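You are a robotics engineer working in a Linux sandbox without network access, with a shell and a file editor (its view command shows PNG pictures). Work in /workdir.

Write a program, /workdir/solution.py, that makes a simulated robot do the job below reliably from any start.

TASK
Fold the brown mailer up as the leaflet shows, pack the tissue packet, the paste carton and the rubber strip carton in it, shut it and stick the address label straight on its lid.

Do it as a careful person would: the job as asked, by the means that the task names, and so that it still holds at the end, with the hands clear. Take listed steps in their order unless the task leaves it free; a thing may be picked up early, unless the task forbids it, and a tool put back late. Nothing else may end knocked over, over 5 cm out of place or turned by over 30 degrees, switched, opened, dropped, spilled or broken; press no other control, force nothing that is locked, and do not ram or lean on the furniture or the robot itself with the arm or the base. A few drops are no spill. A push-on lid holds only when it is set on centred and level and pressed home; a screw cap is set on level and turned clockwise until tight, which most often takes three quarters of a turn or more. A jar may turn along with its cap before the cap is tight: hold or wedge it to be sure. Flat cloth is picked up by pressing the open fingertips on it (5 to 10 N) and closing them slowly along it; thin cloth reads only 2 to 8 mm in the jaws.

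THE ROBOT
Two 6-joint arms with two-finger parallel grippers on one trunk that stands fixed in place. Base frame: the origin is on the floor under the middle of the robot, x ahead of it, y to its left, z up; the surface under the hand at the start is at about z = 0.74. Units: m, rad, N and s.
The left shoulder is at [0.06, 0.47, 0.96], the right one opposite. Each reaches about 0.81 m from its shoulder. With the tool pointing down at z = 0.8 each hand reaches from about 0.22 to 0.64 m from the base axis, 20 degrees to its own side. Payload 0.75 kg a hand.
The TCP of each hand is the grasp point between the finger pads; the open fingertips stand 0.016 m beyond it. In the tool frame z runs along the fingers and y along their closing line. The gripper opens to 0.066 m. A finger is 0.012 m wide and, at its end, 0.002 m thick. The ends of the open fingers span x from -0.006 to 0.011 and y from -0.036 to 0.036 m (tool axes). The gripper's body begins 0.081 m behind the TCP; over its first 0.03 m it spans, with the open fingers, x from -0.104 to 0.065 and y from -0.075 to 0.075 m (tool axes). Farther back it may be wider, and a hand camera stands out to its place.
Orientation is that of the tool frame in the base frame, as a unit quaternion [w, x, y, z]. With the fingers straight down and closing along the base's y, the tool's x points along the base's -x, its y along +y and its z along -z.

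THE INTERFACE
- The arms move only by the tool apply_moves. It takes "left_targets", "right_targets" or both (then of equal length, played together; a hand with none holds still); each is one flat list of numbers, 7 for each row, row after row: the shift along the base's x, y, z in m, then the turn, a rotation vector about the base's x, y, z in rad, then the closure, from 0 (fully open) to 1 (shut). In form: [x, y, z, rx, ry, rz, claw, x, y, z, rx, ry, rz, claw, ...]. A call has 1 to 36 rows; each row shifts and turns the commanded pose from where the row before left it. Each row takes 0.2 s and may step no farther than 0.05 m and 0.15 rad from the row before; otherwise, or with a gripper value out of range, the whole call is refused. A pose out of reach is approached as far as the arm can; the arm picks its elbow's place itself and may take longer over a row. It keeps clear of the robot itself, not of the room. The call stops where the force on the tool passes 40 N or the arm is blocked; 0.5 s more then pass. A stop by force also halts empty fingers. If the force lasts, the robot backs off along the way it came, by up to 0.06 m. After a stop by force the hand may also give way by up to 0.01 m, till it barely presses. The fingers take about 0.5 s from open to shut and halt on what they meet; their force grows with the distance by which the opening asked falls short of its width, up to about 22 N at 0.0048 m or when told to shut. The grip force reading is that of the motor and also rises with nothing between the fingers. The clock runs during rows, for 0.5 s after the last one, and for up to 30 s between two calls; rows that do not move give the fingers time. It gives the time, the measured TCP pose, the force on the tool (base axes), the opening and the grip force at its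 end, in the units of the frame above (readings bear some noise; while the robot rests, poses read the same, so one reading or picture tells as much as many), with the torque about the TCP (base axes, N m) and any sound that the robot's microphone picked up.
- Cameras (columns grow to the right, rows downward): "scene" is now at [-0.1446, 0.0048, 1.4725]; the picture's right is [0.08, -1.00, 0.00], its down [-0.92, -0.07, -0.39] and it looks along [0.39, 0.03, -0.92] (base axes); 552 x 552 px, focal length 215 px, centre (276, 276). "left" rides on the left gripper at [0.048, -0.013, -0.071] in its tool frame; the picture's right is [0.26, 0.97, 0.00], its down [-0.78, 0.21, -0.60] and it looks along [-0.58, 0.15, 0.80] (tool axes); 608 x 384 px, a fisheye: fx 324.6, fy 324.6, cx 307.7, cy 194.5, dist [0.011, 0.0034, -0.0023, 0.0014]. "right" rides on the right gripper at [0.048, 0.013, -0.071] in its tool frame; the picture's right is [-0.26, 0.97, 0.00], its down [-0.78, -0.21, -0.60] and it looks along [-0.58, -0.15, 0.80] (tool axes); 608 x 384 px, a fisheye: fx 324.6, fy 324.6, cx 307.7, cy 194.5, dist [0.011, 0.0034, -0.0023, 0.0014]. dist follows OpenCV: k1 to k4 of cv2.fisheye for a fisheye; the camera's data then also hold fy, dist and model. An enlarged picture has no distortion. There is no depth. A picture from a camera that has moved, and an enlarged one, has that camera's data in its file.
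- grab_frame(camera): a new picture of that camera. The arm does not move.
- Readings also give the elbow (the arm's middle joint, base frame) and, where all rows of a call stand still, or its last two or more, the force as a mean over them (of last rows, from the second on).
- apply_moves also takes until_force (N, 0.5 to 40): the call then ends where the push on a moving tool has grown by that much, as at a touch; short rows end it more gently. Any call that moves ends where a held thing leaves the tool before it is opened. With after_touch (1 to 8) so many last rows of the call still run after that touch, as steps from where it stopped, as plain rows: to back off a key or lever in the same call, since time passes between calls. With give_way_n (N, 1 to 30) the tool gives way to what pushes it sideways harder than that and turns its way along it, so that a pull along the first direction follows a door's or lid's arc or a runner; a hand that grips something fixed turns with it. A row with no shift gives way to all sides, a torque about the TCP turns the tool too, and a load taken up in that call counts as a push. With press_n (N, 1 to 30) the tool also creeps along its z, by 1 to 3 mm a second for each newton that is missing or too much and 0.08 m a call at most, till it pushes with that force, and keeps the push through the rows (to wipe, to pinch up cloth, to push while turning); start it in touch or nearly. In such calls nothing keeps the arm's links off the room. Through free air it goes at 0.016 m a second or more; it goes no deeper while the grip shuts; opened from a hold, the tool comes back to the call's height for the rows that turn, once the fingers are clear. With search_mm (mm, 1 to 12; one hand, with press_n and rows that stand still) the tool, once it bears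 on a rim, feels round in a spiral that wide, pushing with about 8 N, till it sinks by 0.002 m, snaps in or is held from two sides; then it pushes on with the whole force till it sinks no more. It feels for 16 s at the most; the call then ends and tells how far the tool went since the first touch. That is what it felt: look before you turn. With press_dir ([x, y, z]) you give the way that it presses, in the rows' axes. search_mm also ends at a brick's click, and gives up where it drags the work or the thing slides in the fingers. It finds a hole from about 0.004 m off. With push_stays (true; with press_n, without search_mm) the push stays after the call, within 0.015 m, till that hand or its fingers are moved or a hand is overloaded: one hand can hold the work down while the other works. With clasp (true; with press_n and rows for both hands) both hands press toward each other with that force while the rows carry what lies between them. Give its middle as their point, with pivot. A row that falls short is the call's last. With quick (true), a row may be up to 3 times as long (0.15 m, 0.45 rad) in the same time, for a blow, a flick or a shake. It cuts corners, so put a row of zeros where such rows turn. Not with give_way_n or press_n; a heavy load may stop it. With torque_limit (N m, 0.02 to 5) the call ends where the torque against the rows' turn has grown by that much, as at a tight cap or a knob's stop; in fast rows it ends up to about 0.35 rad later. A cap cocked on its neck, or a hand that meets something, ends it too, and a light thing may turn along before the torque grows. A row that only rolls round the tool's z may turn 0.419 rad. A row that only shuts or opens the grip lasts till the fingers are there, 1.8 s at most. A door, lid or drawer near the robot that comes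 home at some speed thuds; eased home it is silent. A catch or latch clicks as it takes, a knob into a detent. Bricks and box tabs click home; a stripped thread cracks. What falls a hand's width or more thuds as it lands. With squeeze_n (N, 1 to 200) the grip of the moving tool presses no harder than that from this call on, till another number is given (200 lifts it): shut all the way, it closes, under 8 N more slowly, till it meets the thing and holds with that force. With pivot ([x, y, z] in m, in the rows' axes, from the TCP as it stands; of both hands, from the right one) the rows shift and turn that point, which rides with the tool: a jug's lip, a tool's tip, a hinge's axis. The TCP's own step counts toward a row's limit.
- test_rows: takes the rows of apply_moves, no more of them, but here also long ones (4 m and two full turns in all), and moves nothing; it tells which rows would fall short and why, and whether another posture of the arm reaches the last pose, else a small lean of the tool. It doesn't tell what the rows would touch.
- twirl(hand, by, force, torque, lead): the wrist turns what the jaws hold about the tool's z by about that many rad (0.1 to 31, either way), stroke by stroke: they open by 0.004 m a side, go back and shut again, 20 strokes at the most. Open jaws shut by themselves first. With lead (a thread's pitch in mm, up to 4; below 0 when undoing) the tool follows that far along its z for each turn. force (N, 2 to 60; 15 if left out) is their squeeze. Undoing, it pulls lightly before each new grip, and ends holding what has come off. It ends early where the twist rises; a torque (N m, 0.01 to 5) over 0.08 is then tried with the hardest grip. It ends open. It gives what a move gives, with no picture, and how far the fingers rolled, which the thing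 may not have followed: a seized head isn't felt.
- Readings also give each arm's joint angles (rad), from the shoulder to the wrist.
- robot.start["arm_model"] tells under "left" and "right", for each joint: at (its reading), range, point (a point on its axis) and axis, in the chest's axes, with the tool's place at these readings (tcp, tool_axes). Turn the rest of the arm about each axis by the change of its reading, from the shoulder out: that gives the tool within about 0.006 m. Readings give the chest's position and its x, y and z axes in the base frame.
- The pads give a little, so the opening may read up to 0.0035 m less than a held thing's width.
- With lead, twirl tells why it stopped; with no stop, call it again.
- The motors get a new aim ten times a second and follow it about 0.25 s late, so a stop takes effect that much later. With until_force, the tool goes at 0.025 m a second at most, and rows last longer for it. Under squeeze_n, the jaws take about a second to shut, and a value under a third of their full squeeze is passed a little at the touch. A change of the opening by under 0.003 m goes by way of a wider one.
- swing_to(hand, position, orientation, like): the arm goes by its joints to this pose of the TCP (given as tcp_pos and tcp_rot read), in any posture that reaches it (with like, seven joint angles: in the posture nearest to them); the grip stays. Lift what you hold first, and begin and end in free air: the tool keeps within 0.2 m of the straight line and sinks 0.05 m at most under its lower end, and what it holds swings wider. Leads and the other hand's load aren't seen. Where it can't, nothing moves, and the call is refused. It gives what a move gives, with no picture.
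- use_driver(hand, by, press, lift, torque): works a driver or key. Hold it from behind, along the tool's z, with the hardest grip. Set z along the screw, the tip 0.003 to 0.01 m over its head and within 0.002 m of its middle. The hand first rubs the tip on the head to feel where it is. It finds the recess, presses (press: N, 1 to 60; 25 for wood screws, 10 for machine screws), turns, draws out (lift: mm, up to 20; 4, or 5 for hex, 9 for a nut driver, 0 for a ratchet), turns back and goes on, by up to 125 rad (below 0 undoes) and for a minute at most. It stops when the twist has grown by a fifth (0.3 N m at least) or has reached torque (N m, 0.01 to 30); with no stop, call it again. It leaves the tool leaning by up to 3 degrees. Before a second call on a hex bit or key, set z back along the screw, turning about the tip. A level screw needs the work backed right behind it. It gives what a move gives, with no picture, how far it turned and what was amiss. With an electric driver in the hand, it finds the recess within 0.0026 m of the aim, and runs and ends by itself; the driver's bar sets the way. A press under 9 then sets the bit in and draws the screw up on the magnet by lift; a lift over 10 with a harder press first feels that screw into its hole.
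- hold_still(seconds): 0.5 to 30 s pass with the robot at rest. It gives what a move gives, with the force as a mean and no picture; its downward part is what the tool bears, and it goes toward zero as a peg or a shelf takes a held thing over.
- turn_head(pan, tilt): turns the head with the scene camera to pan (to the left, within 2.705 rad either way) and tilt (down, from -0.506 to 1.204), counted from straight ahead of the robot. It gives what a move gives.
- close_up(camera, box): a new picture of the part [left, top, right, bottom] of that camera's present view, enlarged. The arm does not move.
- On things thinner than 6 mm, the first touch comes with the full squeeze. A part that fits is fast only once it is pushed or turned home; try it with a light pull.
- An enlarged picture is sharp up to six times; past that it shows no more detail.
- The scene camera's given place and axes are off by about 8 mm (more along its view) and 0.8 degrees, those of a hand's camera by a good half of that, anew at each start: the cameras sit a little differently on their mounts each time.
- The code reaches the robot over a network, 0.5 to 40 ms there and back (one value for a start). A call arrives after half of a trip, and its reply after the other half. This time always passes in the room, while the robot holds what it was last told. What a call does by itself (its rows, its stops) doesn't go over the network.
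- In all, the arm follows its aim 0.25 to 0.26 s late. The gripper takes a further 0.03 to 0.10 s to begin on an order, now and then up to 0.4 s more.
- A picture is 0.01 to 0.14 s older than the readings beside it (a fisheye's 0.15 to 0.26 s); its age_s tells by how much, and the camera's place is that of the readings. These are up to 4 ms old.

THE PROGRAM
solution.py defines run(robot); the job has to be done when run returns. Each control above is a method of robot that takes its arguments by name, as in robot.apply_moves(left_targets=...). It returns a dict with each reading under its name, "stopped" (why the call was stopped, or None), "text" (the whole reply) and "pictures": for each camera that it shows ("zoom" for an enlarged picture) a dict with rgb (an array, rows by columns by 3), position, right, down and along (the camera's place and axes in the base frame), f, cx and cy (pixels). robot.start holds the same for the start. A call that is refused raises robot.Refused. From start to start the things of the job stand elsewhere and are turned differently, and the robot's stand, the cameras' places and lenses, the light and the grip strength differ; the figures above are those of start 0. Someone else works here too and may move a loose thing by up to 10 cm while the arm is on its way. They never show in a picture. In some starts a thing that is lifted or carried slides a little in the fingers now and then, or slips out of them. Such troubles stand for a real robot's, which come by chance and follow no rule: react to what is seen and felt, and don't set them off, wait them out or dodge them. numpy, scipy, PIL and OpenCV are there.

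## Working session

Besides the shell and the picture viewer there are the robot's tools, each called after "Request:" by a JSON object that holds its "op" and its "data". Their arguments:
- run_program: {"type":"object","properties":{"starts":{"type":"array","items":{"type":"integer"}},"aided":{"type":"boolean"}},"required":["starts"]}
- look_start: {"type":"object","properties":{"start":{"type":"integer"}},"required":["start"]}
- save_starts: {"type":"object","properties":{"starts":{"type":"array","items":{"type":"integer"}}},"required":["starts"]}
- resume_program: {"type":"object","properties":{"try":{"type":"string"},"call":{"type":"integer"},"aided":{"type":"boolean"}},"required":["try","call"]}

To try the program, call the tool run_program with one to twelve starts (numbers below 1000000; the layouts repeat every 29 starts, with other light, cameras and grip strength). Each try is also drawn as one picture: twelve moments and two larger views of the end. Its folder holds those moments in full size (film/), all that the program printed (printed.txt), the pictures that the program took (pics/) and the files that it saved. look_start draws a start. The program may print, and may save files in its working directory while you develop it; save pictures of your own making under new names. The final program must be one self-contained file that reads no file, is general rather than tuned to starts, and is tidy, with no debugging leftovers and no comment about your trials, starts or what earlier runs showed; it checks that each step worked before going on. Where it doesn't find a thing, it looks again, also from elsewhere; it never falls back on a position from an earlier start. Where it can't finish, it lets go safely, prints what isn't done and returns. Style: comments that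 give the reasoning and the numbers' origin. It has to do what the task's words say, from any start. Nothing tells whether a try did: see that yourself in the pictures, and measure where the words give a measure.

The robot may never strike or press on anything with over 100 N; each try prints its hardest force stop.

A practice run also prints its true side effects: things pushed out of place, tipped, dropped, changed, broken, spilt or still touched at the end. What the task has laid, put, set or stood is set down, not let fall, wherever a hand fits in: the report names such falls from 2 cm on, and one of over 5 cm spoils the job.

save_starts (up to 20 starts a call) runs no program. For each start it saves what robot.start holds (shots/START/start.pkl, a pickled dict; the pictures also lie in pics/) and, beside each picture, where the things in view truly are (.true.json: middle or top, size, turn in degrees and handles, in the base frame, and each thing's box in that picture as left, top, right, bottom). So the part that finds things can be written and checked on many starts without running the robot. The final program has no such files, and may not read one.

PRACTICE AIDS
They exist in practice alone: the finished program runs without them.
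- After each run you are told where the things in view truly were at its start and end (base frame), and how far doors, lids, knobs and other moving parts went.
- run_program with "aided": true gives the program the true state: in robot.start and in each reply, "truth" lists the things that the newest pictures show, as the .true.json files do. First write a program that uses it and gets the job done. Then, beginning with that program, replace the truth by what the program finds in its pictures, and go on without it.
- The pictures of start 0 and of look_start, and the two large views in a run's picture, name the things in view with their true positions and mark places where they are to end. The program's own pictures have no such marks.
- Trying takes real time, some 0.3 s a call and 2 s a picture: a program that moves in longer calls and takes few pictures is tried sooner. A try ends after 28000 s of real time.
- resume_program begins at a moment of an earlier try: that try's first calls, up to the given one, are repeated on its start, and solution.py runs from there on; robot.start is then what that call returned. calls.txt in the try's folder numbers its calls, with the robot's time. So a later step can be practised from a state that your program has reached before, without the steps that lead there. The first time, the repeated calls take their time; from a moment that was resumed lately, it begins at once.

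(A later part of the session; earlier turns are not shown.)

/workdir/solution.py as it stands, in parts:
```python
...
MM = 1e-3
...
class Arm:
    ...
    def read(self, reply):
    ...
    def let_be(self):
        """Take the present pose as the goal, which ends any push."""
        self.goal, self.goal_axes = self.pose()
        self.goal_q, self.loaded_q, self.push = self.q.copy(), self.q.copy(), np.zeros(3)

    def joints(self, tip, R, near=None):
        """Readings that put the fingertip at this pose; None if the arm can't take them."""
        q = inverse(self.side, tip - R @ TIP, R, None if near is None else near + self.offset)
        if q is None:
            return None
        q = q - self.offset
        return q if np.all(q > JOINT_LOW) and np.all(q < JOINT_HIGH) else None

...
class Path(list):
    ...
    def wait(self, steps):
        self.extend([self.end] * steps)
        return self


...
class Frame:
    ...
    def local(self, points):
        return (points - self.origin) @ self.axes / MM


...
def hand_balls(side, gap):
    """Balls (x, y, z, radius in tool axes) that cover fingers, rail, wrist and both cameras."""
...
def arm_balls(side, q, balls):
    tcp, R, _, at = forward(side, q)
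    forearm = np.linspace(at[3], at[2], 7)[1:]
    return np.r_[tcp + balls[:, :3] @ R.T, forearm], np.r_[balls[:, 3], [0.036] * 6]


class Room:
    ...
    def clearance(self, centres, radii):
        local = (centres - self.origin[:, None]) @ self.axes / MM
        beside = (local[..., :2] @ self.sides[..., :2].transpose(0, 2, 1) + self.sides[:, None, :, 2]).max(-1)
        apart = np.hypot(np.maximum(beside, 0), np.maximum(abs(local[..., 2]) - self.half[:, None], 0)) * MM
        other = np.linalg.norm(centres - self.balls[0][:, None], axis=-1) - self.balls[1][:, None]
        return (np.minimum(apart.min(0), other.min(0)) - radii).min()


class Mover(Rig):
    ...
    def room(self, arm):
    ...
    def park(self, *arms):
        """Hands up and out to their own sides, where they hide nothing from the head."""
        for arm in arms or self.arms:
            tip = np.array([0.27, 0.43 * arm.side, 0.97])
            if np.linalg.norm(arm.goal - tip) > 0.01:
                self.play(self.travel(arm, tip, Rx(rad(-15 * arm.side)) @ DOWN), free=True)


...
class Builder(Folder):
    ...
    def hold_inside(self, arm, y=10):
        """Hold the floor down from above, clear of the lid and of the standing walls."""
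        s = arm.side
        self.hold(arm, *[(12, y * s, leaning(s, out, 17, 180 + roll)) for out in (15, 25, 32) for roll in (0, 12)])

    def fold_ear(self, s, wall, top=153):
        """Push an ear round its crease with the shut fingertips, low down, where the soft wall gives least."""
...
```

Request:
{"op": "run_program", "data": {"starts": [0,7,10,27,15,23], "aided": true}}

```text
start 0: the program ran to its end; ended at 398 s after 184 calls; force stops 1, the hardest at 40 N; side effects: none; picture: runs/079_start0/film.png
truly, at the start (base frame, m): brown mailer middle [0.244, 0.014, 0.75], turned -90.0 degrees; tissue packet middle [0.465, 0.354, 0.757], turned -59.0 degrees; brown mailer inside top [0.248, 0.014, 0.752], turned -90.0 degrees; paste carton middle [0.433, 0.242, 0.758], turned 9.0 degrees; rubber strip carton middle [0.368, 0.419, 0.757], turned 106.0 degrees; address label middle [0.314, -0.306, 0.824], turned -90.0 degrees; brown mailer back wall middle [0.32, 0.014, 0.75], turned to -0.0 degrees (shut 90.0, open 0.0); brown mailer right back ear middle [0.318, -0.097, 0.75], turned to 0.0 degrees (shut 90.0, open 0.0); brown mailer right lid wing middle [0.394, -0.09, 0.75], turned to 0.0 degrees (shut 90.0, open 0.0); brown mailer lid middle [0.395, 0.013, 0.75], turned to -0.0 degrees (shut 90.0, open 0.0); packing board middle [0.316, 0.014, 0.744], turned -90.0 degrees; brown mailer right outer wall middle [0.243, -0.108, 0.75], turned to 0.0 degrees (shut 90.0, open 0.0); brown mailer tuck flap middle [0.466, 0.013, 0.75], turned to -0.0 degrees (shut 90.0, open 0.0); brown mailer right wall top middle [0.243, -0.141, 0.75], turned to -0.0 degrees (shut 90.0, open 0.0); brown mailer left lid wing middle [0.396,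 0.116, 0.75], turned to 0.0 degrees (shut 90.0, open 0.0); brown mailer left back ear middle [0.319, 0.124, 0.75], turned to 0.0 degrees (shut 90.0, open 0.0)
truly, at the end (base frame, m): brown mailer middle [0.411, 0.007, 0.75], turned -98.0 degrees; tissue packet middle [0.465, 0.353, 0.757], turned -59.0 degrees; brown mailer inside top [0.415, 0.007, 0.752], turned -98.0 degrees; paste carton middle [0.387, 0.293, 0.758], turned 0.0 degrees; rubber strip carton middle [0.369, 0.419, 0.757], turned 106.0 degrees; address label middle [0.314, -0.306, 0.824], turned -90.0 degrees; label feeder middle [0.375, -0.307, 0.786], turned -90.0 degrees; bare wing panel middle [0.289, -0.595, 0.753], turned 90.0 degrees; ring weight middle [0.42, -0.61, 0.75], turned -90.0 degrees; bare tail panel middle [0.29, -0.67, 0.753], turned -90.0 degrees; brown mailer right inner wall middle [0.384, -0.177, 0.751], turned to -0.0 degrees (shut 90.0, open 0.0); brown mailer left inner wall middle [0.438, 0.191, 0.751], turned to 0.0 degrees (shut 90.0, open 0.0); brown mailer left front ear middle [0.38, 0.123, 0.778], turned to 11.9 degrees (shut 90.0, open 0.0); brown mailer left wall top middle [0.433, 0.16, 0.751], turned to 1.1 degrees (shut 90.0, open 0.0); brown mailer right wall top middle [0.388, -0.146, 0.751], turned to 0.0 degrees (shut 90.0, open 0.0); ring weight middle [0.485, -0.61, 0.75], turned -90.0 degrees
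truly, parts that move: brown mailer back wall turns from 90 (shut) to 0 (open) degrees: -0 at the start, -0 to 141.8 on the way, 73.5 at the end; brown mailer right back ear turns from 90 (shut) to 0 (open) degrees: 0 at the start, -1.3 to 0.3 on the way, -1.2 at the end; brown mailer right lid wing turns from 90 (shut) to 0 (open) degrees: 0 at the start, -26.7 to 3.1 on the way, 2.1 at the end; brown mailer lid turns from 90 (shut) to 0 (open) degrees: -0 at the start, -2.2 to 10 on the way, -0.1 at the end; brown mailer right outer wall turns from 90 (shut) to 0 (open) degrees: 0 at the start, 0 to 2.8 on the way, 0 at the end; brown mailer tuck flap turns from 90 (shut) to 0 (open) degrees: -0 at the start, -0 to 0.1 on the way, 0.1 at the end; brown mailer right wall top turns from 90 (shut) to 0 (open) degrees: -0 at the start, -0 to -0 on the way, 0 at the end; brown mailer left lid wing turns from 90 (shut) to 0 (open) degrees: 0 at the start, 0 to 38.8 on the way, 14 at the end
blank [244.3  16.9] off [0.3 2.9]
 L59  (244 17 0)
CKPT aside 62
 L88 lw=16 (245 16 -1)
 L111 B=42 rw=3 (388 12 4)
 L128 B=82 (389 13 3)
CKPT back 129
 L156 B=72 F=90 (400 19 -2)
CKPT walls 157
   STOP call 165 stopped in row 18 (left hand): the force on the tool passed its limit at 40 N (the readings are from after the
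folding the left ears in: stopped in row 18 (left hand): the force on the tool passed its limit at 40 N (the readings are from after the stop); the commanded pose is now the measured one
     r [19.9 -2.8 96.2] F[ -3.8  -4.4 -11.3] F=82 B=74 lfe=12 rfe=-7 lw=14 rw=2 box[166.6 -10.9   1. ] yaw-8 tilt0
     r [-104.  -435.   264.1] F[  38.7   22.5 -103.2] box[166.6 -10.9   1. ] yaw-8 tilt0
 L173 lfe=12 (411 10 -8)
     r [34.7  7.3 62.8] F[ -5.4  -1.7 -12.7] box[166.6 -10.9   1. ] yaw-8 tilt0
     r [17.3 -0.6 43.5] F[ 1.2  1.  -9.5] box[166.6 -10.9   1. ] yaw-8 tilt0
     r [15.6 -3.9 34.9] F[ 2.1  2.1 -7.9] box[166.6 -10.9   1. ] yaw-8 tilt0
folding the left ears in: a hand met something on its way
     r [  7.2  -7.  106.1] F[  2.3   1.4 -10. ] box[166.6 -10.9   1. ] yaw-8 tilt0
     r [ -81.3 -430.4  258.2] F[ 42.6  17.7 -89.3] box[166.6 -10.9   1. ] yaw-8 tilt0
 L184  (411 10 -8)
NOT DONE folding the left ears in

start 7: the program ran to its end; ended at 487 s after 216 calls; force stops 1, the hardest at 40 N; side effects: none; picture: runs/079_start7/film.png
truly, at the start (base frame, m): brown mailer middle [0.282, -0.014, 0.75], turned -90.0 degrees; tissue packet middle [0.442, 0.23, 0.757], turned -15.0 degrees; brown mailer inside top [0.286, -0.014, 0.752], turned -90.0 degrees; paste carton middle [0.376, 0.364, 0.758], turned 138.0 degrees; rubber strip carton middle [0.34, 0.25, 0.757], turned 94.0 degrees; address label middle [0.353, -0.334, 0.824], turned -90.0 degrees; brown mailer right back ear middle [0.357, -0.125, 0.75], turned to 0.0 degrees (shut 90.0, open 0.0); brown mailer back wall middle [0.359, -0.014, 0.75], turned to -0.0 degrees (shut 90.0, open 0.0); brown mailer right outer wall middle [0.282, -0.136, 0.75], turned to 0.0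 degrees (shut 90.0, open 0.0); packing board middle [0.354, -0.014, 0.744], turned -90.0 degrees; brown mailer right lid wing middle [0.433, -0.118, 0.75], turned to 0.0 degrees (shut 90.0, open 0.0); brown mailer lid middle [0.434, -0.015, 0.75], turned to -0.0 degrees (shut 90.0, open 0.0); brown mailer right wall top middle [0.281, -0.169, 0.75], turned to -0.0 degrees (shut 90.0, open 0.0); brown mailer right inner wall middle [0.281, -0.2, 0.75], turned to -0.0 degrees (shut 90.0, open 0.0); brown mailer right front ear middle [0.207, -0.124, 0.75], turned to -0.0 degrees (shut 90.0, open 0.0); brown mailer front wall middle [0.206, -0.014, 0.75], turned to 0.0 degrees (shut 90.0, open 0.0)
truly, at the end (base frame, m): brown mailer middle [0.394, -0.012, 0.75], turned -87.0 degrees; tissue packet middle [0.461, 0.271, 0.757], turned -3.0 degrees; brown mailer inside top [0.398, -0.012, 0.752], turned -87.0 degrees; paste carton middle [0.376, 0.364, 0.758], turned 138.0 degrees; rubber strip carton middle [0.332, 0.288, 0.757], turned -1.0 degrees; address label middle [0.353, -0.334, 0.824], turned -90.0 degrees; label feeder middle [0.414, -0.334, 0.786], turned -90.0 degrees; bare wing panel middle [0.339, -0.645, 0.753], turned 90.0 degrees; brown mailer right inner wall middle [0.405, -0.198, 0.751], turned to 0.0 degrees (shut 90.0, open 0.0); bare tail panel middle [0.34, -0.72, 0.753], turned -90.0 degrees; brown mailer left inner wall middle [0.383, 0.174, 0.751], turned to 0.2 degrees (shut 90.0, open 0.0); brown mailer right front ear middle [0.347, -0.126, 0.777], turned to 1.8 degrees (shut 90.0, open 0.0); brown mailer right wall top middle [0.403, -0.167, 0.751], turned to 0.0 degrees (shut 90.0, open 0.0); brown mailer left wall top middle [0.385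, 0.142, 0.751], turned to 0.4 degrees (shut 90.0, open 0.0); brown mailer right outer wall middle [0.401, -0.135, 0.751], turned to 0.2 degrees (shut 90.0, open 0.0); brown mailer left lid wing middle [0.476, 0.096, 0.846], turned to 0.2 degrees (shut 90.0, open 0.0)
truly, parts that move: brown mailer right back ear turns from 90 (shut) to 0 (open) degrees: 0 at the start, -6.7 to 0 on the way, -1 at the end; brown mailer back wall turns from 90 (shut) to 0 (open) degrees: -0 at the start, -0 to 139.3 on the way, 66.6 at the end; brown mailer right outer wall turns from 90 (shut) to 0 (open) degrees: 0 at the start, -0.1 to 0.7 on the way, 0.2 at the end; brown mailer right lid wing turns from 90 (shut) to 0 (open) degrees: 0 at the start, 0 to 37.7 on the way, 13.3 at the end; brown mailer lid turns from 90 (shut) to 0 (open) degrees: -0 at the start, -1.1 to 8.3 on the way, 0.4 at the end; brown mailer right wall top turns from 90 (shut) to 0 (open) degrees: -0 at the start, -0 to -0 on the way, 0 at the end; brown mailer right inner wall turns from 90 (shut) to 0 (open) degrees: -0 at the start, -0 to -0 on the way, 0 at the end; brown mailer right front ear turns from 90 (shut) to 0 (open) degrees: -0 at the start, -0 to 1.8 on the way, 1.8 at the end
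blank [286.4 -10.7] off [4.4 3.3]
 L52  (286 -11 0)
 L71  (286 -11 0)
CKPT aside 74
 L100 rw=16 (286 -11 0)
 L122 B=44 rw=19 (393 -9 -6)
 L141 B=81 rw=13 (380 -8 -7)
CKPT back 142
 L166 F=90 B=71 (398 -10 3)
CKPT walls 167
 L194 B=66 lfe=86 lbe=86 (398 -10 3)
   STOP call 198 stopped in row 24 (right hand): the force on the tool passed its limit at 40 N (the readings are from after th
folding the right ears in: stopped in row 24 (right hand): the force on the tool passed its limit at 40 N (the readings are from after the stop); the commanded pose is now the measured one
     l [13.8 -0.3 86.7] F[ -1.    1.  -12.4] F=76 B=67 lfe=82 rfe=2 lbe=84 box[107.6  -0.2   1. ] yaw3 tilt0
     l [-89.1 428.  265.8] F[ 36.7 -24.1 -94.9] rw=13 box[107.6  -0.2   1. ] yaw3 tilt0
 L206  (398 -9 3)
     l [31.5 -4.8 58.1] F[ -1.   -0.7 -13.3] box[107.6  -0.2   1. ] yaw3 tilt0
     l [19.1  2.2 41.4] F[  3.8  -5.4 -12.2] box[107.6  -0.2   1. ] yaw3 tilt0
     l [14.7  3.9 31.2] F[ 1.1 -1.4 -7.1] box[107.6  -0.2   1. ] yaw3 tilt0
folding the right ears in: a hand met something on its way
     l [ 8.3  7.1 98.8] F[  3.   -3.6 -11.3] box[107.6  -0.2   1. ] yaw3 tilt0
     l [-99.1 424.6 256.6] F[ 37.9 -20.2 -79.5] box[107.6  -0.2   1. ] yaw3 tilt0
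 L216  (398 -9 3)
NOT DONE folding the right ears in

start 10: the program ran to its end; ended at 519 s after 231 calls; force stops 2, the hardest at 46 N; side effects: none; picture: runs/079_start10/film.png
truly, at the start (base frame, m): brown mailer middle [0.34, 0.085, 0.75], turned -90.0 degrees; tissue packet middle [0.499, 0.337, 0.757], turned 123.0 degrees; brown mailer inside top [0.344, 0.085, 0.752], turned -90.0 degrees; paste carton middle [0.306, 0.474, 0.758], turned 6.0 degrees; rubber strip carton middle [0.41, 0.38, 0.757], turned 12.0 degrees; address label middle [0.41, -0.235, 0.824], turned -90.0 degrees; brown mailer left inner wall middle [0.341, 0.272, 0.75], turned to -0.0 degrees (shut 90.0, open 0.0); brown mailer left wall top middle [0.341, 0.24, 0.75], turned to -0.0 degrees (shut 90.0, open 0.0); brown mailer right front ear middle [0.264, -0.024, 0.75], turned to -0.0 degrees (shut 90.0, open 0.0); brown mailer left outer wall middle [0.341, 0.208, 0.75], turned to 0.0 degrees (shut 90.0, open 0.0); brown mailer right outer wall middle [0.339, -0.037, 0.75], turned to 0.0 degrees (shut 90.0, open 0.0); brown mailer right wall top middle [0.339, -0.069, 0.75], turned to -0.0 degrees (shut 90.0, open 0.0); brown mailer left back ear middle [0.416, 0.195, 0.75], turned to 0.0 degrees (shut 90.0, open 0.0); brown mailer right inner wall middle [0.338, -0.101, 0.75], turned to -0.0 degrees (shut 90.0, open 0.0); brown mailer front wall middle [0.264, 0.086, 0.75], turned to 0.0 degrees (shut 90.0, open 0.0); brown mailer right back ear middle [0.414, -0.026, 0.75], turned to 0.0 degrees (shut 90.0, open 0.0)
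truly, at the end (base frame, m): brown mailer middle [0.391, 0.092, 0.75], turned -99.0 degrees; tissue packet middle [0.502, 0.405, 0.757], turned 90.0 degrees; brown mailer inside top [0.395, 0.091, 0.752], turned -99.0 degrees; paste carton middle [0.306, 0.473, 0.758], turned 6.0 degrees; rubber strip carton middle [0.41, 0.379, 0.757], turned 12.0 degrees; address label middle [0.41, -0.236, 0.824], turned -90.0 degrees; bare wing panel middle [0.389, -0.545, 0.753], turned 90.0 degrees; bare tail panel middle [0.39, -0.62, 0.753], turned -90.0 degrees; brown mailer left inner wall middle [0.419, 0.276, 0.751], turned to 0.0 degrees (shut 90.0, open 0.0); brown mailer left front ear middle [0.371, 0.187, 0.782], turned to 87.4 degrees (shut 90.0, open 0.0); label feeder middle [0.47, -0.236, 0.786], turned -90.0 degrees; brown mailer left wall top middle [0.415, 0.245, 0.751], turned to 0.0 degrees (shut 90.0, open 0.0); ring weight middle [0.52, -0.56, 0.75], turned -90.0 degrees; brown mailer left outer wall middle [0.41, 0.213, 0.751], turned to 0.0 degrees (shut 90.0, open 0.0); brown mailer left lid wing middle [0.488, 0.18, 0.848], turned to 15.5 degrees (shut 90.0, open 0.0); bare wing panel middle [0.389, -0.7, 0.753], turned -90.0 degrees
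truly, parts that move: brown mailer left inner wall turns from 90 (shut) to 0 (open) degrees: -0 at the start, -0 to -0 on the way, 0 at the end; brown mailer left wall top turns from 90 (shut) to 0 (open) degrees: -0 at the start, -0 to 0.1 on the way, 0 at the end; brown mailer right front ear turns from 90 (shut) to 0 (open) degrees: -0 at the start, -4.4 to 1.4 on the way, -0.6 at the end; brown mailer left outer wall turns from 90 (shut) to 0 (open) degrees: 0 at the start, 0 to 0.5 on the way, 0 at the end; brown mailer right outer wall turns from 90 (shut) to 0 (open) degrees: 0 at the start, 0 to 2.5 on the way, 0.3 at the end; brown mailer right wall top turns from 90 (shut) to 0 (open) degrees: -0 at the start, -0 to 0.2 on the way, 0.2 at the end; brown mailer left back ear turns from 90 (shut) to 0 (open) degrees: 0 at the start, -7.6 to 145 on the way, 84.6 at the end; brown mailer right inner wall turns from 90 (shut) to 0 (open) degrees: -0 at the start, -0 to 0.1 on the way, 0.1 at the end
blank [343.2  80.8] off [ 3.2 -4.2]
 L61  (343 81 0)
CKPT aside 64
folding the back wall up: a hand met something on its way
 L79  (342 81 -1)
folding the back wall up: a hand met something on its way
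   STOP call 88 stopped in row 2 (right hand): the force on the tool passed its limit at 40 N (the readings are from after the
 L94  (342 80 -1)
 L119 lw=16 (342 79 -1)
 L139 B=45 lw=19 (388 81 -1)
 L156 B=82 lw=12 (380 84 -2)
CKPT back 157
 L183 F=90 B=72 (394 87 -8)
CKPT walls 184
 L208 B=67 lfe=88 lbe=86 lw=16 (393 85 -8)
   STOP call 213 stopped in row 24 (right hand): the force on the tool passed its limit at 46 N (the readings are from after th
folding the right ears in: stopped in row 24 (right hand): the force on the tool passed its limit at 46 N (the readings are from after the stop); the commanded pose is now the measured one
     l [19.1  6.6 83.6] F[ -4.5   4.  -10.1] F=75 B=67 lfe=87 lbe=85 box[47.5 12.3  1. ] yaw-9 tilt0
     l [-157.9  309.5  255. ] F[ 33.8 -17.5 -84.3] rw=-6 box[47.5 12.3  1. ] yaw-9 tilt0
 L221  (394 88 -9)
     l [35.3  2.7 46.3] F[-8.6  5.9 -8.3] lw=16 box[47.5 12.3  1. ] yaw-9 tilt0
     l [21.4  4.5 33.5] F[-0.6  0.6 -8.6] box[47.5 12.3  1. ] yaw-9 tilt0
folding the right ears in: a hand met something on its way
     l [13.3 14.8 90. ] F[ -0.2  -1.3 -10.8] box[47.5 12.3  1. ] yaw-9 tilt0
     l [-172.1  303.   246.7] F[ 35.4 -14.9 -71.7] box[47.5 12.3  1. ] yaw-9 tilt0
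 L231  (394 88 -9)
NOT DONE folding the right ears in

start 27: the program ran to its end; ended at 332 s after 156 calls; force stops 1, the hardest at 40 N; side effects: none; picture: runs/079_start27/film.png
truly, at the start (base frame, m): brown mailer middle [0.389, 0.076, 0.75], turned -90.0 degrees; tissue packet middle [0.604, 0.388, 0.757], turned 16.0 degrees; brown mailer inside top [0.393, 0.076, 0.752], turned -90.0 degrees; paste carton middle [0.347, 0.349, 0.758], turned 10.0 degrees; rubber strip carton middle [0.355, 0.432, 0.757], turned 22.0 degrees; address label middle [0.464, -0.243, 0.824], turned -90.0 degrees; brown mailer right front ear middle [0.315, -0.035, 0.75], turned to -0.0 degrees (shut 90.0, open 0.0); brown mailer right outer wall middle [0.39, -0.046, 0.75], turned to 0.0 degrees (shut 90.0, open 0.0); brown mailer right wall top middle [0.391, -0.079, 0.75], turned to -0.0 degrees (shut 90.0, open 0.0); brown mailer right inner wall middle [0.391, -0.11, 0.75], turned to -0.0 degrees (shut 90.0, open 0.0); brown mailer right back ear middle [0.465, -0.034, 0.75], turned to 0.0 degrees (shut 90.0, open 0.0); brown mailer front wall middle [0.313, 0.076, 0.75], turned to 0.0 degrees (shut 90.0, open 0.0); brown mailer left inner wall middle [0.388, 0.263, 0.75], turned to -0.0 degrees (shut 90.0, open 0.0); brown mailer back wall middle [0.466, 0.077, 0.75], turned to -0.0 degrees (shut 90.0, open 0.0); packing board middle [0.461, 0.077, 0.744], turned -90.0 degrees; brown mailer left wall top middle [0.388, 0.231, 0.75], turned to -0.0 degrees (shut 90.0, open 0.0)
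truly, at the end (base frame, m): brown mailer middle [0.412, 0.072, 0.75], turned -101.0 degrees; tissue packet middle [0.604, 0.388, 0.757], turned 16.0 degrees; brown mailer inside top [0.416, 0.071, 0.752], turned -101.0 degrees; paste carton middle [0.385, 0.357, 0.758], turned 1.0 degrees; rubber strip carton middle [0.355, 0.432, 0.757], turned 22.0 degrees; address label middle [0.464, -0.243, 0.824], turned -90.0 degrees; brown mailer left front ear middle [0.388, 0.189, 0.778], turned to 11.7 degrees (shut 90.0, open 0.0); brown mailer left inner wall middle [0.448, 0.255, 0.751], turned to -0.0 degrees (shut 90.0, open 0.0); bare wing panel middle [0.439, -0.545, 0.753], turned 90.0 degrees; brown mailer left wall top middle [0.442, 0.224, 0.751], turned to 1.1 degrees (shut 90.0, open 0.0); brown mailer left outer wall middle [0.436, 0.192, 0.751], turned to 0.1 degrees (shut 90.0, open 0.0); label feeder middle [0.525, -0.243, 0.786], turned -90.0 degrees; bare tail panel middle [0.44, -0.62, 0.753], turned -90.0 degrees; brown mailer left lid wing middle [0.502, 0.159, 0.852], turned to 13.6 degrees (shut 90.0, open 0.0); brown mailer left back ear middle [0.488, 0.17, 0.777], turned to -1.2 degrees (shut 90.0, open 0.0); brown mailer right inner wall middle [0.377, -0.111, 0.751], turned to -0.0 degrees (shut 90.0, open 0.0)
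truly, parts that move: brown mailer right front ear turns from 90 (shut) to 0 (open) degrees: -0 at the start, -11.7 to 1.4 on the way, -0.6 at the end; brown mailer right outer wall turns from 90 (shut) to 0 (open) degrees: 0 at the start, 0 to 2.7 on the way, 0.1 at the end; brown mailer right wall top turns from 90 (shut) to 0 (open) degrees: -0 at the start, -0 to -0 on the way, -0 at the end; brown mailer right inner wall turns from 90 (shut) to 0 (open) degrees: -0 at the start, -0 to -0 on the way, -0 at the end; brown mailer right back ear turns from 90 (shut) to 0 (open) degrees: 0 at the start, -1.2 to 0.2 on the way, -1.1 at the end; brown mailer front wall turns from 90 (shut) to 0 (open) degrees: 0 at the start, 0 to 140.4 on the way, 83.2 at the end; brown mailer left inner wall turns from 90 (shut) to 0 (open) degrees: -0 at the start, -0 to -0 on the way, -0 at the end; brown mailer back wall turns from 90 (shut) to 0 (open) degrees: -0 at the start, -0 to 142.7 on the way, 73.8 at the end
blank [398.3  71.9] off [ 9.3 -4.1]
 L55  (398 72 0)
CKPT aside 58
 L83 lw=16 (399 72 0)
 L108 B=84 (401 71 0)
CKPT back 109
 L132 F=90 B=73 (414 74 -6)
CKPT walls 133
   STOP call 139 stopped in row 19 (left hand): the force on the tool passed its limit at 40 N (the readings are from after the
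folding the left ears in: stopped in row 19 (left hand): the force on the tool passed its limit at 40 N (the readings are from after the stop); the commanded pose is now the measured one
     r [ 16.3   2.  104.1] F[  2.7   5.  -18.4] F=83 B=74 lfe=12 lw=14 box[13.7  0.   1. ] yaw-11 tilt0
     r [ -74.  -495.8  276.9] F[  43.4   30.5 -113.5] box[13.7  0.   1. ] yaw-11 tilt0
 L146 F=83 lfe=12 (421 68 -11)
     r [33.6 10.5 68. ] F[ -3.3  -1.4 -13.6] box[13.7  0.   1. ] yaw-11 tilt0
     r [16.5  2.2 47. ] F[  2.5   2.7 -10.6] box[13.7  0.   1. ] yaw-11 tilt0
     r [13.4 -4.7 34.1] F[ 1.1  0.9 -5.4] box[13.7  0.   1. ] yaw-11 tilt0
     r [14.  -2.9 30.3] F[ 0.9  0.5 -5.3] box[13.7  0.   1. ] yaw-11 tilt0
folding the left ears in: a hand met something on its way
     r [  8.6   2.9 116.7] F[  3.9   4.5 -14.2] box[13.7  0.   1. ] yaw-11 tilt0
     r [ -49.7 -492.2  267.6] F[ 43.9  24.1 -93.6] box[13.7  0.   1. ] yaw-11 tilt0
 L156  (421 68 -11)
NOT DONE folding the left ears in

start 15: the program ran to its end; ended at 422 s after 173 calls; force stops 1, the hardest at 40 N; side effects: none; picture: runs/079_start15/film.png
truly, at the start (base frame, m): brown mailer middle [0.386, -0.11, 0.75], turned -90.0 degrees; tissue packet middle [0.576, 0.213, 0.757], turned 97.0 degrees; brown mailer inside top [0.39, -0.11, 0.752], turned -90.0 degrees; paste carton middle [0.32, 0.13, 0.758], turned -178.0 degrees; rubber strip carton middle [0.414, 0.203, 0.757], turned -75.0 degrees; address label middle [0.461, -0.43, 0.824], turned -90.0 degrees; brown mailer left inner wall middle [0.385, 0.076, 0.75], turned to -0.0 degrees (shut 90.0, open 0.0); brown mailer left wall top middle [0.385, 0.045, 0.75], turned to -0.0 degrees (shut 90.0, open 0.0); brown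 mailer left outer wall middle [0.386, 0.012, 0.75], turned to 0.0 degrees (shut 90.0, open 0.0); brown mailer left front ear middle [0.311, 0.0, 0.75], turned to -0.0 degrees (shut 90.0, open 0.0); brown mailer front wall middle [0.31, -0.111, 0.75], turned to 0.0 degrees (shut 90.0, open 0.0); brown mailer right front ear middle [0.312, -0.221, 0.75], turned to -0.0 degrees (shut 90.0, open 0.0); brown mailer left back ear middle [0.461, 0.001, 0.75], turned to 0.0 degrees (shut 90.0, open 0.0); brown mailer right outer wall middle [0.387, -0.233, 0.75], turned to 0.0 degrees (shut 90.0, open 0.0); brown mailer right wall top middle [0.388, -0.265, 0.75], turned to -0.0 degrees (shut 90.0, open 0.0); brown mailer back wall middle [0.463, -0.109, 0.75], turned to -0.0 degrees (shut 90.0, open 0.0)
truly, at the end (base frame, m): brown mailer middle [0.402, -0.114, 0.75], turned -85.0 degrees; tissue packet middle [0.576, 0.213, 0.757], turned 97.0 degrees; brown mailer inside top [0.406, -0.113, 0.752], turned -85.0 degrees; paste carton middle [0.316, 0.197, 0.758], turned 90.0 degrees; rubber strip carton middle [0.414, 0.203, 0.757], turned -75.0 degrees; address label middle [0.461, -0.429, 0.824], turned -90.0 degrees; brown mailer right front ear middle [0.355, -0.228, 0.777], turned to -1.0 degrees (shut 90.0, open 0.0); brown mailer right lid wing middle [0.466, -0.211, 0.854], turned to 13.3 degrees (shut 90.0, open 0.0); brown mailer right inner wall middle [0.417, -0.299, 0.751], turned to -0.0 degrees (shut 90.0, open 0.0); label feeder middle [0.522, -0.429, 0.786], turned -90.0 degrees; brown mailer right wall top middle [0.415, -0.268, 0.751], turned to -0.0 degrees (shut 90.0, open 0.0); brown mailer right outer wall middle [0.412, -0.236, 0.751], turned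 to 0.0 degrees (shut 90.0, open 0.0); brown mailer right back ear middle [0.462, -0.219, 0.778], turned to -1.2 degrees (shut 90.0, open 0.0); brown mailer tuck flap middle [0.473, -0.108, 0.924], turned to 0.1 degrees (shut 90.0, open 0.0); brown mailer front wall middle [0.346, -0.118, 0.778], turned to 72.5 degrees (shut 90.0, open 0.0); brown mailer lid middle [0.463, -0.109, 0.854], turned to -1.1 degrees (shut 90.0, open 0.0)
truly, parts that move: brown mailer left inner wall turns from 90 (shut) to 0 (open) degrees: -0 at the start, -0 to -0 on the way, 0 at the end; brown mailer left wall top turns from 90 (shut) to 0 (open) degrees: -0 at the start, -0 to 0.5 on the way, 0.4 at the end; brown mailer left outer wall turns from 90 (shut) to 0 (open) degrees: 0 at the start, 0 to 1.4 on the way, 0.1 at the end; brown mailer left front ear turns from 90 (shut) to 0 (open) degrees: -0 at the start, -13.5 to 150.1 on the way, 88 at the end; brown mailer front wall turns from 90 (shut) to 0 (open) degrees: 0 at the start, 0 to 140.6 on the way, 72.5 at the end; brown mailer right front ear turns from 90 (shut) to 0 (open) degrees: -0 at the start, -12.2 to 0.3 on the way, -1 at the end; brown mailer left back ear turns from 90 (shut) to 0 (open) degrees: 0 at the start, -1.3 to 25 on the way, 20.4 at the end; brown mailer right outer wall turns from 90 (shut) to 0 (open) degrees: 0 at the start, 0 to 0.3 on the way, 0 at the end
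blank [ 380.9 -112.6] off [-5.1 -2.6]
 L53  (381 -113 0)
CKPT aside 56
 L79 rw=14 (382 -112 1)
 L103 B=43 rw=18 (389 -110 0)
 L119 B=83 rw=13 (388 -112 0)
CKPT back 120
 L143 F=83 B=73 (397 -114 4)
CKPT walls 144
   STOP call 159 stopped in row 34 (left hand): the force on the tool passed its limit at 40 N (the readings are from after the
folding the left ears in: stopped in row 34 (left hand): the force on the tool passed its limit at 40 N (the readings are from after the stop); the commanded pose is now the measured one
     r [20.8 -7.2 82.8] F[ -2.5  -1.7 -11.3] F=72 B=83 lfe=88 lbe=20 rw=13 box[21.1 -1.6  1. ] yaw5 tilt0
     r [-129.4 -298.4  254.8] F[ 30.1  20.8 -70.8] box[21.1 -1.6  1. ] yaw5 tilt0
 L165 F=72 B=83 lfe=86 (397 -117 5)
     r [32.2 -3.8 46.7] F[ -3.1   0.9 -13.9] box[21.1 -1.6  1. ] yaw5 tilt0
     r [21.8 -3.6 36.1] F[  1.1   1.7 -12. ] box[21.1 -1.6  1. ] yaw5 tilt0
     r [17.4 -6.  27.7] F[  3.5   3.8 -10.5] box[21.1 -1.6  1. ] yaw5 tilt0
folding the left ears in: a hand met something on its way
     r [15.8 -8.  92.8] F[-1.4 -1.4 -9.1] box[21.1 -1.6  1. ] yaw5 tilt0
     r [-139.8 -292.1  250. ] F[ 31.1  19.6 -64.3] box[21.1 -1.6  1. ] yaw5 tilt0
 L173  (397 -117 5)
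NOT DONE folding the left ears in

start 23: the program ran to its end; ended at 660 s after 292 calls; force stops 1, the hardest at 40 N; side effects: none; picture: runs/079_start23/film.png
truly, at the start (base frame, m): brown mailer middle [0.395, 0.035, 0.75], turned -90.0 degrees; tissue packet middle [0.52, 0.418, 0.757], turned -74.0 degrees; brown mailer inside top [0.399, 0.035, 0.752], turned -90.0 degrees; paste carton middle [0.621, 0.195, 0.758], turned -72.0 degrees; rubber strip carton middle [0.31, 0.295, 0.757], turned -99.0 degrees; address label middle [0.466, -0.285, 0.824], turned -90.0 degrees; brown mailer right front ear middle [0.32, -0.075, 0.75], turned to -0.0 degrees (shut 90.0, open 0.0); brown mailer right outer wall middle [0.394, -0.087, 0.75], turned to 0.0 degrees (shut 90.0, open 0.0); brown mailer right wall top middle [0.394, -0.12, 0.75], turned to -0.0 degrees (shut 90.0, open 0.0); brown mailer right inner wall middle [0.394, -0.151, 0.75], turned to -0.0 degrees (shut 90.0, open 0.0); brown mailer front wall middle [0.319, 0.036, 0.75], turned to 0.0 degrees (shut 90.0, open 0.0); brown mailer right back ear middle [0.47, -0.076, 0.75], turned to 0.0 degrees (shut 90.0, open 0.0); brown mailer left inner wall middle [0.396, 0.221, 0.75], turned to -0.0 degrees (shut 90.0, open 0.0); brown mailer left wall top middle [0.396, 0.19, 0.75], turned to -0.0 degrees (shut 90.0, open 0.0); brown mailer back wall middle [0.472, 0.035, 0.75], turned to -0.0 degrees (shut 90.0, open 0.0); packing board middle [0.467, 0.035, 0.744], turned -90.0 degrees
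truly, at the end (base frame, m): brown mailer middle [0.394, 0.029, 0.75], turned -86.0 degrees; tissue packet middle [0.52, 0.418, 0.757], turned -74.0 degrees; brown mailer inside top [0.398, 0.03, 0.752], turned -86.0 degrees; paste carton middle [0.585, 0.315, 0.758], turned 0.0 degrees; rubber strip carton middle [0.331, 0.332, 0.757], turned 0.0 degrees; address label middle [0.466, -0.285, 0.824], turned -90.0 degrees; brown mailer left wall top middle [0.385, 0.159, 0.799], turned to 36.3 degrees (shut 90.0, open 0.0); bare wing panel middle [0.44, -0.595, 0.753], turned 90.0 degrees; brown mailer left inner wall middle [0.387, 0.136, 0.819], turned to 58.0 degrees (shut 90.0, open 0.0); brown mailer left lid wing middle [0.458, 0.136, 0.852], turned to 20.1 degrees (shut 90.0, open 0.0); brown mailer left outer wall middle [0.386, 0.141, 0.773], turned to 51.3 degrees (shut 90.0, open 0.0); label feeder middle [0.526, -0.286, 0.786], turned -90.0 degrees; brown mailer left front ear middle [0.357, 0.118, 0.78], turned to 86.2 degrees (shut 90.0, open 0.0); brown mailer left back ear middle [0.424, 0.124, 0.783], turned to 84.1 degrees (shut 90.0, open 0.0); bare tail panel middle [0.44, -0.67, 0.753], turned -90.0 degrees; brown mailer right inner wall middle [0.406, -0.156, 0.751], turned to -0.0 degrees (shut 90.0, open 0.0)
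truly, parts that move: brown mailer right front ear turns from 90 (shut) to 0 (open) degrees: -0 at the start, -14.8 to 143.6 on the way, 84.1 at the end; brown mailer right outer wall turns from 90 (shut) to 0 (open) degrees: 0 at the start, 0 to 1.8 on the way, 0 at the end; brown mailer right wall top turns from 90 (shut) to 0 (open) degrees: -0 at the start, -0 to 0.2 on the way, 0.1 at the end; brown mailer right inner wall turns from 90 (shut) to 0 (open) degrees: -0 at the start, -0 to -0 on the way, -0 at the end; brown mailer front wall turns from 90 (shut) to 0 (open) degrees: 0 at the start, 0 to 140.1 on the way, 83.3 at the end; brown mailer right back ear turns from 90 (shut) to 0 (open) degrees: 0 at the start, -1.3 to 153.6 on the way, 89.7 at the end; brown mailer left inner wall turns from 90 (shut) to 0 (open) degrees: -0 at the start, -0 to 111 on the way, 58 at the end; brown mailer left wall top turns from 90 (shut) to 0 (open) degrees: -0 at the start, -0 to 63.9 on the way, 36.3 at the end
blank [398.   35.6] off [3.  0.6]
moving the paste carton out of the way: a hand met something on its way
 L49  (398 36 0)
 L74  (398 36 0)
 L93  (398 36 0)
CKPT aside 96
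 L123 lw=16 (399 36 -1)
 L147 B=83 lw=13 (395 39 -2)
CKPT back 148
 L172 F=90 B=73 (404 39 -5)
CKPT walls 173
   STOP call 181 stopped in row 17 (left hand): the force on the tool passed its limit at 40 N (the readings are from after the
folding the left ears in: stopped in row 17 (left hand): the force on the tool passed its limit at 40 N (the readings are from after the stop); the commanded pose is now the measured one
     r [14.1  1.5 99. ] F[  1.    1.4 -16.2] F=83 B=74 lfe=9 lw=13 box[15.  -3.7  1. ] yaw-13 tilt0
     r [ -78.9 -458.   270.2] F[ 40.4  26.1 -96.1] box[15.  -3.7  1. ] yaw-13 tilt0
 L189 lfe=9 (416 33 -13)
   TEXT 190 right hand out of reach, approached as far as the arm can: row 33 (row 33: the arm is stretched; short by 0.031 m and 0.07 rad)
 L216 B=70 lfe=86 lbe=86 lw=21 (416 32 -13)
 L245 B=67 rfe=86 rbe=86 (415 34 -13)
CKPT ears 246
 L264 B=70 lo=48 rbe=90 (396 29 0)
   STOP call 273 stopped in row 30 (left hand): the held thing left the tool; the commanded pose is now the measured one
folding the left side wall: stopped in row 30 (left hand): the held thing left the tool; the commanded pose is now the measured one
     r [-39.8 -56.4 112.5] F[ 0.8  2.7 -9.8] lfe=86 rfe=84 lbe=84 rbe=90 lo=71 lt=43 li=71 lw=20 box[-4.  -5.6  1. ] yaw4 tilt0
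     l [-105.8  380.4  231.8] F[-26.2  20.7   3.5] box[-4.  -6.6  1. ] yaw4 tilt0
     r [-130.  -449.8  247.8] F[ 38.   12.8 -74.7] lo=51 lt=36 li=58 box[-4.  -6.6  1. ] yaw4 tilt0
 L281 lo=51 lt=36 li=58 (397 30 4)
     r [-32.2 -46.8  74.8] F[ -1.1   7.3 -10.9] box[-4.  -6.6  1. ] yaw4 tilt0
     r [-45.  -45.1  64.4] F[ 2.1  4.3 -8.8] box[-4.  -6.6  1. ] yaw4 tilt0
folding the left side wall: a hand met something on its way
     r [-41.2 -67.1 114.5] F[ 1.9  6.  -8.2] box[-4.  -6.6  1. ] yaw4 tilt0
     r [-166.  -442.7  241.1] F[ 36.4  11.2 -62.9] box[-4.  -6.6  1. ] yaw4 tilt0
 L292  (397 30 4)
NOT DONE folding the left side wall
```

```bash
cd /workdir && cat > dev/offl.py <<'EOF'
"""Dev only: load a checkpoint offline; play() just follows the paths."""
exec(open('/workdir/solution.py').read())
import builtins; builtins._G=globals()
class Off(Aided):
    def play(c,*paths,free=False,**o):
        n=max(len(p) for p in paths)
        for p in paths: p.wait(n-len(p))
        c.played.append(paths)
        for p in paths:
            a=p.arm; p.qs=[]
            for tip,ax,gap,push in p:
                q=a.joints(tip,ax,a.q); a.q=q; a.gap=a.width=gap; a.let_be(); a.push=push; p.qs.append(q)
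    def settle(c,*a,**k): return True
    def take(c,r): pass
    def dwell(c,s): pass
    def look(c,*a): c.park(*a)
def load(run,name):
    n,c=pickle.load(open(glob.glob(f'/workdir/runs/{run}*/ck_{name}.pkl')[0],'rb')); c.__class__=Off; c.played=[]; return c
def rows(c,p,sel=slice(None)):
    R=c.room(p.arm)
    for k,(st,q) in list(enumerate(zip(p,p.qs)))[sel]:
        print(k+1,p.arm.name[0],c.box.local(st[0]),'z',c.box.axes.T@st[1][:,2],'q',q,'cl %.0f'%(R.clearance(*arm_balls(p.arm.side,q+p.arm.offset,hand_balls(p.arm.side,st[2])))/MM))
EOF
cat > /tmp/q1.py <<'EOF'
exec(open('/workdir/dev/offl.py').read())
c=load('079_start27','walls'); c.hold_inside(c.right); c.angles['front']=90; c.fold_ear(1,'front'); c.angles['front']=83;  c.angles['left front ear']=0
print([len(p[0]) for p in c.played]); rows(c,c.played[2][0],slice(11,None)); rows(c,c.played[3][0],slice(0,30,4))
EOF
python3 /tmp/q1.py; sed -n 134,142p runs/079_start27/calls.txt; grep -i "mailer.*front" runs/079_start27/printed.txt | head -3; python3 - <<'EOF'
import pickle,glob
f=sorted(glob.glob('/workdir/runs/079_start27/d_*look.pkl'))[2]; d=pickle.load(open(f,'rb')); print(f,d['n0'],[(k[13:],v['n']) for k,v in d['truth'].items() if k.startswith('brown')]); print(d['truth']['brown mailer left front ear'])
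EOF
```

```text
[30, 6, 18, 36, 10, 1]
12 l [-75.2 173.  105.8] z [-0.  -0.7 -0.7] q [-0.2  0.2  2.2 -1.   1.   1.9] cl 78
13 l [-69.1 159.2  85.6] z [-0.  -0.7 -0.7] q [-0.2  0.3  2.2 -1.1  1.   2.1] cl 53
14 l [-64.8 146.8  63.5] z [-0.  -0.7 -0.7] q [-0.3  0.4  2.2 -1.2  1.   2.3] cl 27
15 l [-62.5 136.1  39.5] z [-0.  -0.7 -0.7] q [-0.3  0.5  2.2 -1.3  0.9  2.5] cl 5
16 l [-62.5 136.1  39.5] z [-0.  -0.7 -0.7] q [-0.3  0.5  2.2 -1.3  0.9  2.5] cl 5
17 l [-62.5 126.8  31.2] z [-0.  -0.7 -0.7] q [-0.3  0.5  2.2 -1.3  0.9  2.5] cl -2
18 l [-62.5 117.5  22.8] z [-0.  -0.7 -0.7] q [-0.3  0.5  2.1 -1.4  0.9  2.5] cl -7
1 l [-62.5 117.5  22.8] z [-0.  -0.7 -0.7] q [-0.3  0.5  2.1 -1.4  0.9  2.5] cl -7
5 l [-51.3 121.   22.8] z [-0.  -0.7 -0.7] q [-0.3  0.6  2.1 -1.3  0.9  2.5] cl -5
9 l [-41.4 120.7  22.8] z [-0.  -0.7 -0.7] q [-0.3  0.6  2.1 -1.3  0.9  2.5] cl -5
13 l [-32.1 117.4  22.8] z [-0.  -0.7 -0.7] q [-0.3  0.6  2.  -1.3  0.9  2.5] cl -1
17 l [-24.  111.1  22.8] z [-0.  -0.7 -0.7] q [-0.3  0.6  2.  -1.3  0.9  2.4] cl 6
21 l [-18.3 102.2  22.8] z [-0.  -0.8 -0.6] q [-0.3  0.6  1.9 -1.3  0.9  2.4] cl 7
25 l [-15.9  91.6  22.8] z [-0.  -0.8 -0.6] q [-0.3  0.7  1.9 -1.3  1.   2.5] cl 7
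29 l [-17.4  80.5  22.8] z [-0.  -0.8 -0.6] q [-0.4  0.7  1.9 -1.4  1.   2.5] cl 5
134 280.8 s apply_moves
135 282.1 s apply_moves
136 284.5 s apply_moves
137 289.2 s apply_moves
138 290.5 s apply_moves
139 294.8 s apply_moves
140 297.5 s apply_moves
141 300.2 s apply_moves
142 304.6 s apply_moves
/workdir/runs/079_start27/d_108_look.pkl 105 [('', 108), ('inside', 108), ('right front ear', 97), ('right outer wall', 97), ('right wall top', 97), ('right inner wall', 97), ('right back ear', 97), ('front wall', 100), ('left inner wall', 108), ('back wall', 103), ('left wall top', 108), ('left front ear', 108), ('left outer wall', 108), ('left back ear', 108), ('left lid wing', 108), ('right lid wing', 97), ('lid', 103), ('tuck flap', 103)]
{'name': 'brown mailer left front ear', 'centre': [0.316, 0.185, 0.751], 'handles': [[0.32, 0.2, 0.751]], 'moves': 'turns', 'axis': [1.0, 0.0, 0.0], 'pivot': [0.314, 0.165, 0.751], 'now': 0.1, 'shut_open': [90.0, 0.0], 'n': 108}
```

```bash
cd /workdir && ls runs/079_start23/d_*; python3 - <<'EOF'
import pickle,glob,cv2,numpy as np
fs=['079_start23/d_172_look','079_start23/d_245_look','079_start23/d_264_look','079_start23/d_281_look','079_start0/d_111_look','079_start15/d_165_look']
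ims=[]
for f in fs:
    d=pickle.load(open('/workdir/runs/'+f+'.pkl','rb')); ims.append(cv2.imdecode(d['view']['png'],1)[...,::-1]); print(ims[-1].shape,d['view']['f'])
cv2.imwrite('/workdir/my/a.png',np.vstack([np.hstack(ims[:3]),np.hstack(ims[3:])]))
EOF
```

```text
runs/079_start23/d_035_bg.pkl
runs/079_start23/d_036_goods.pkl
runs/079_start23/d_039_spot.pkl
runs/079_start23/d_049_look.pkl
runs/079_start23/d_050_goods.pkl
runs/079_start23/d_053_spot.pkl
runs/079_start23/d_067_over.pkl
runs/079_start23/d_074_look.pkl
runs/079_start23/d_075_goods.pkl
runs/079_start23/d_080_spot.pkl
runs/079_start23/d_086_over.pkl
runs/079_start23/d_093_look.pkl
runs/079_start23/d_094_goods.pkl
runs/079_start23/d_123_look.pkl
runs/079_start23/d_147_look.pkl
runs/079_start23/d_172_look.pkl
runs/079_start23/d_189_look.pkl
runs/079_start23/d_216_look.pkl
runs/079_start23/d_245_look.pkl
runs/079_start23/d_264_look.pkl
runs/079_start23/d_281_look.pkl
runs/079_start23/d_292_look.pkl
(552, 552, 3) 969.2
(552, 552, 3) 992.7
(552, 552, 3) 1017.3
(552, 552, 3) 1009.0
(552, 552, 3) 957.7
(552, 552, 3) 986.0
```

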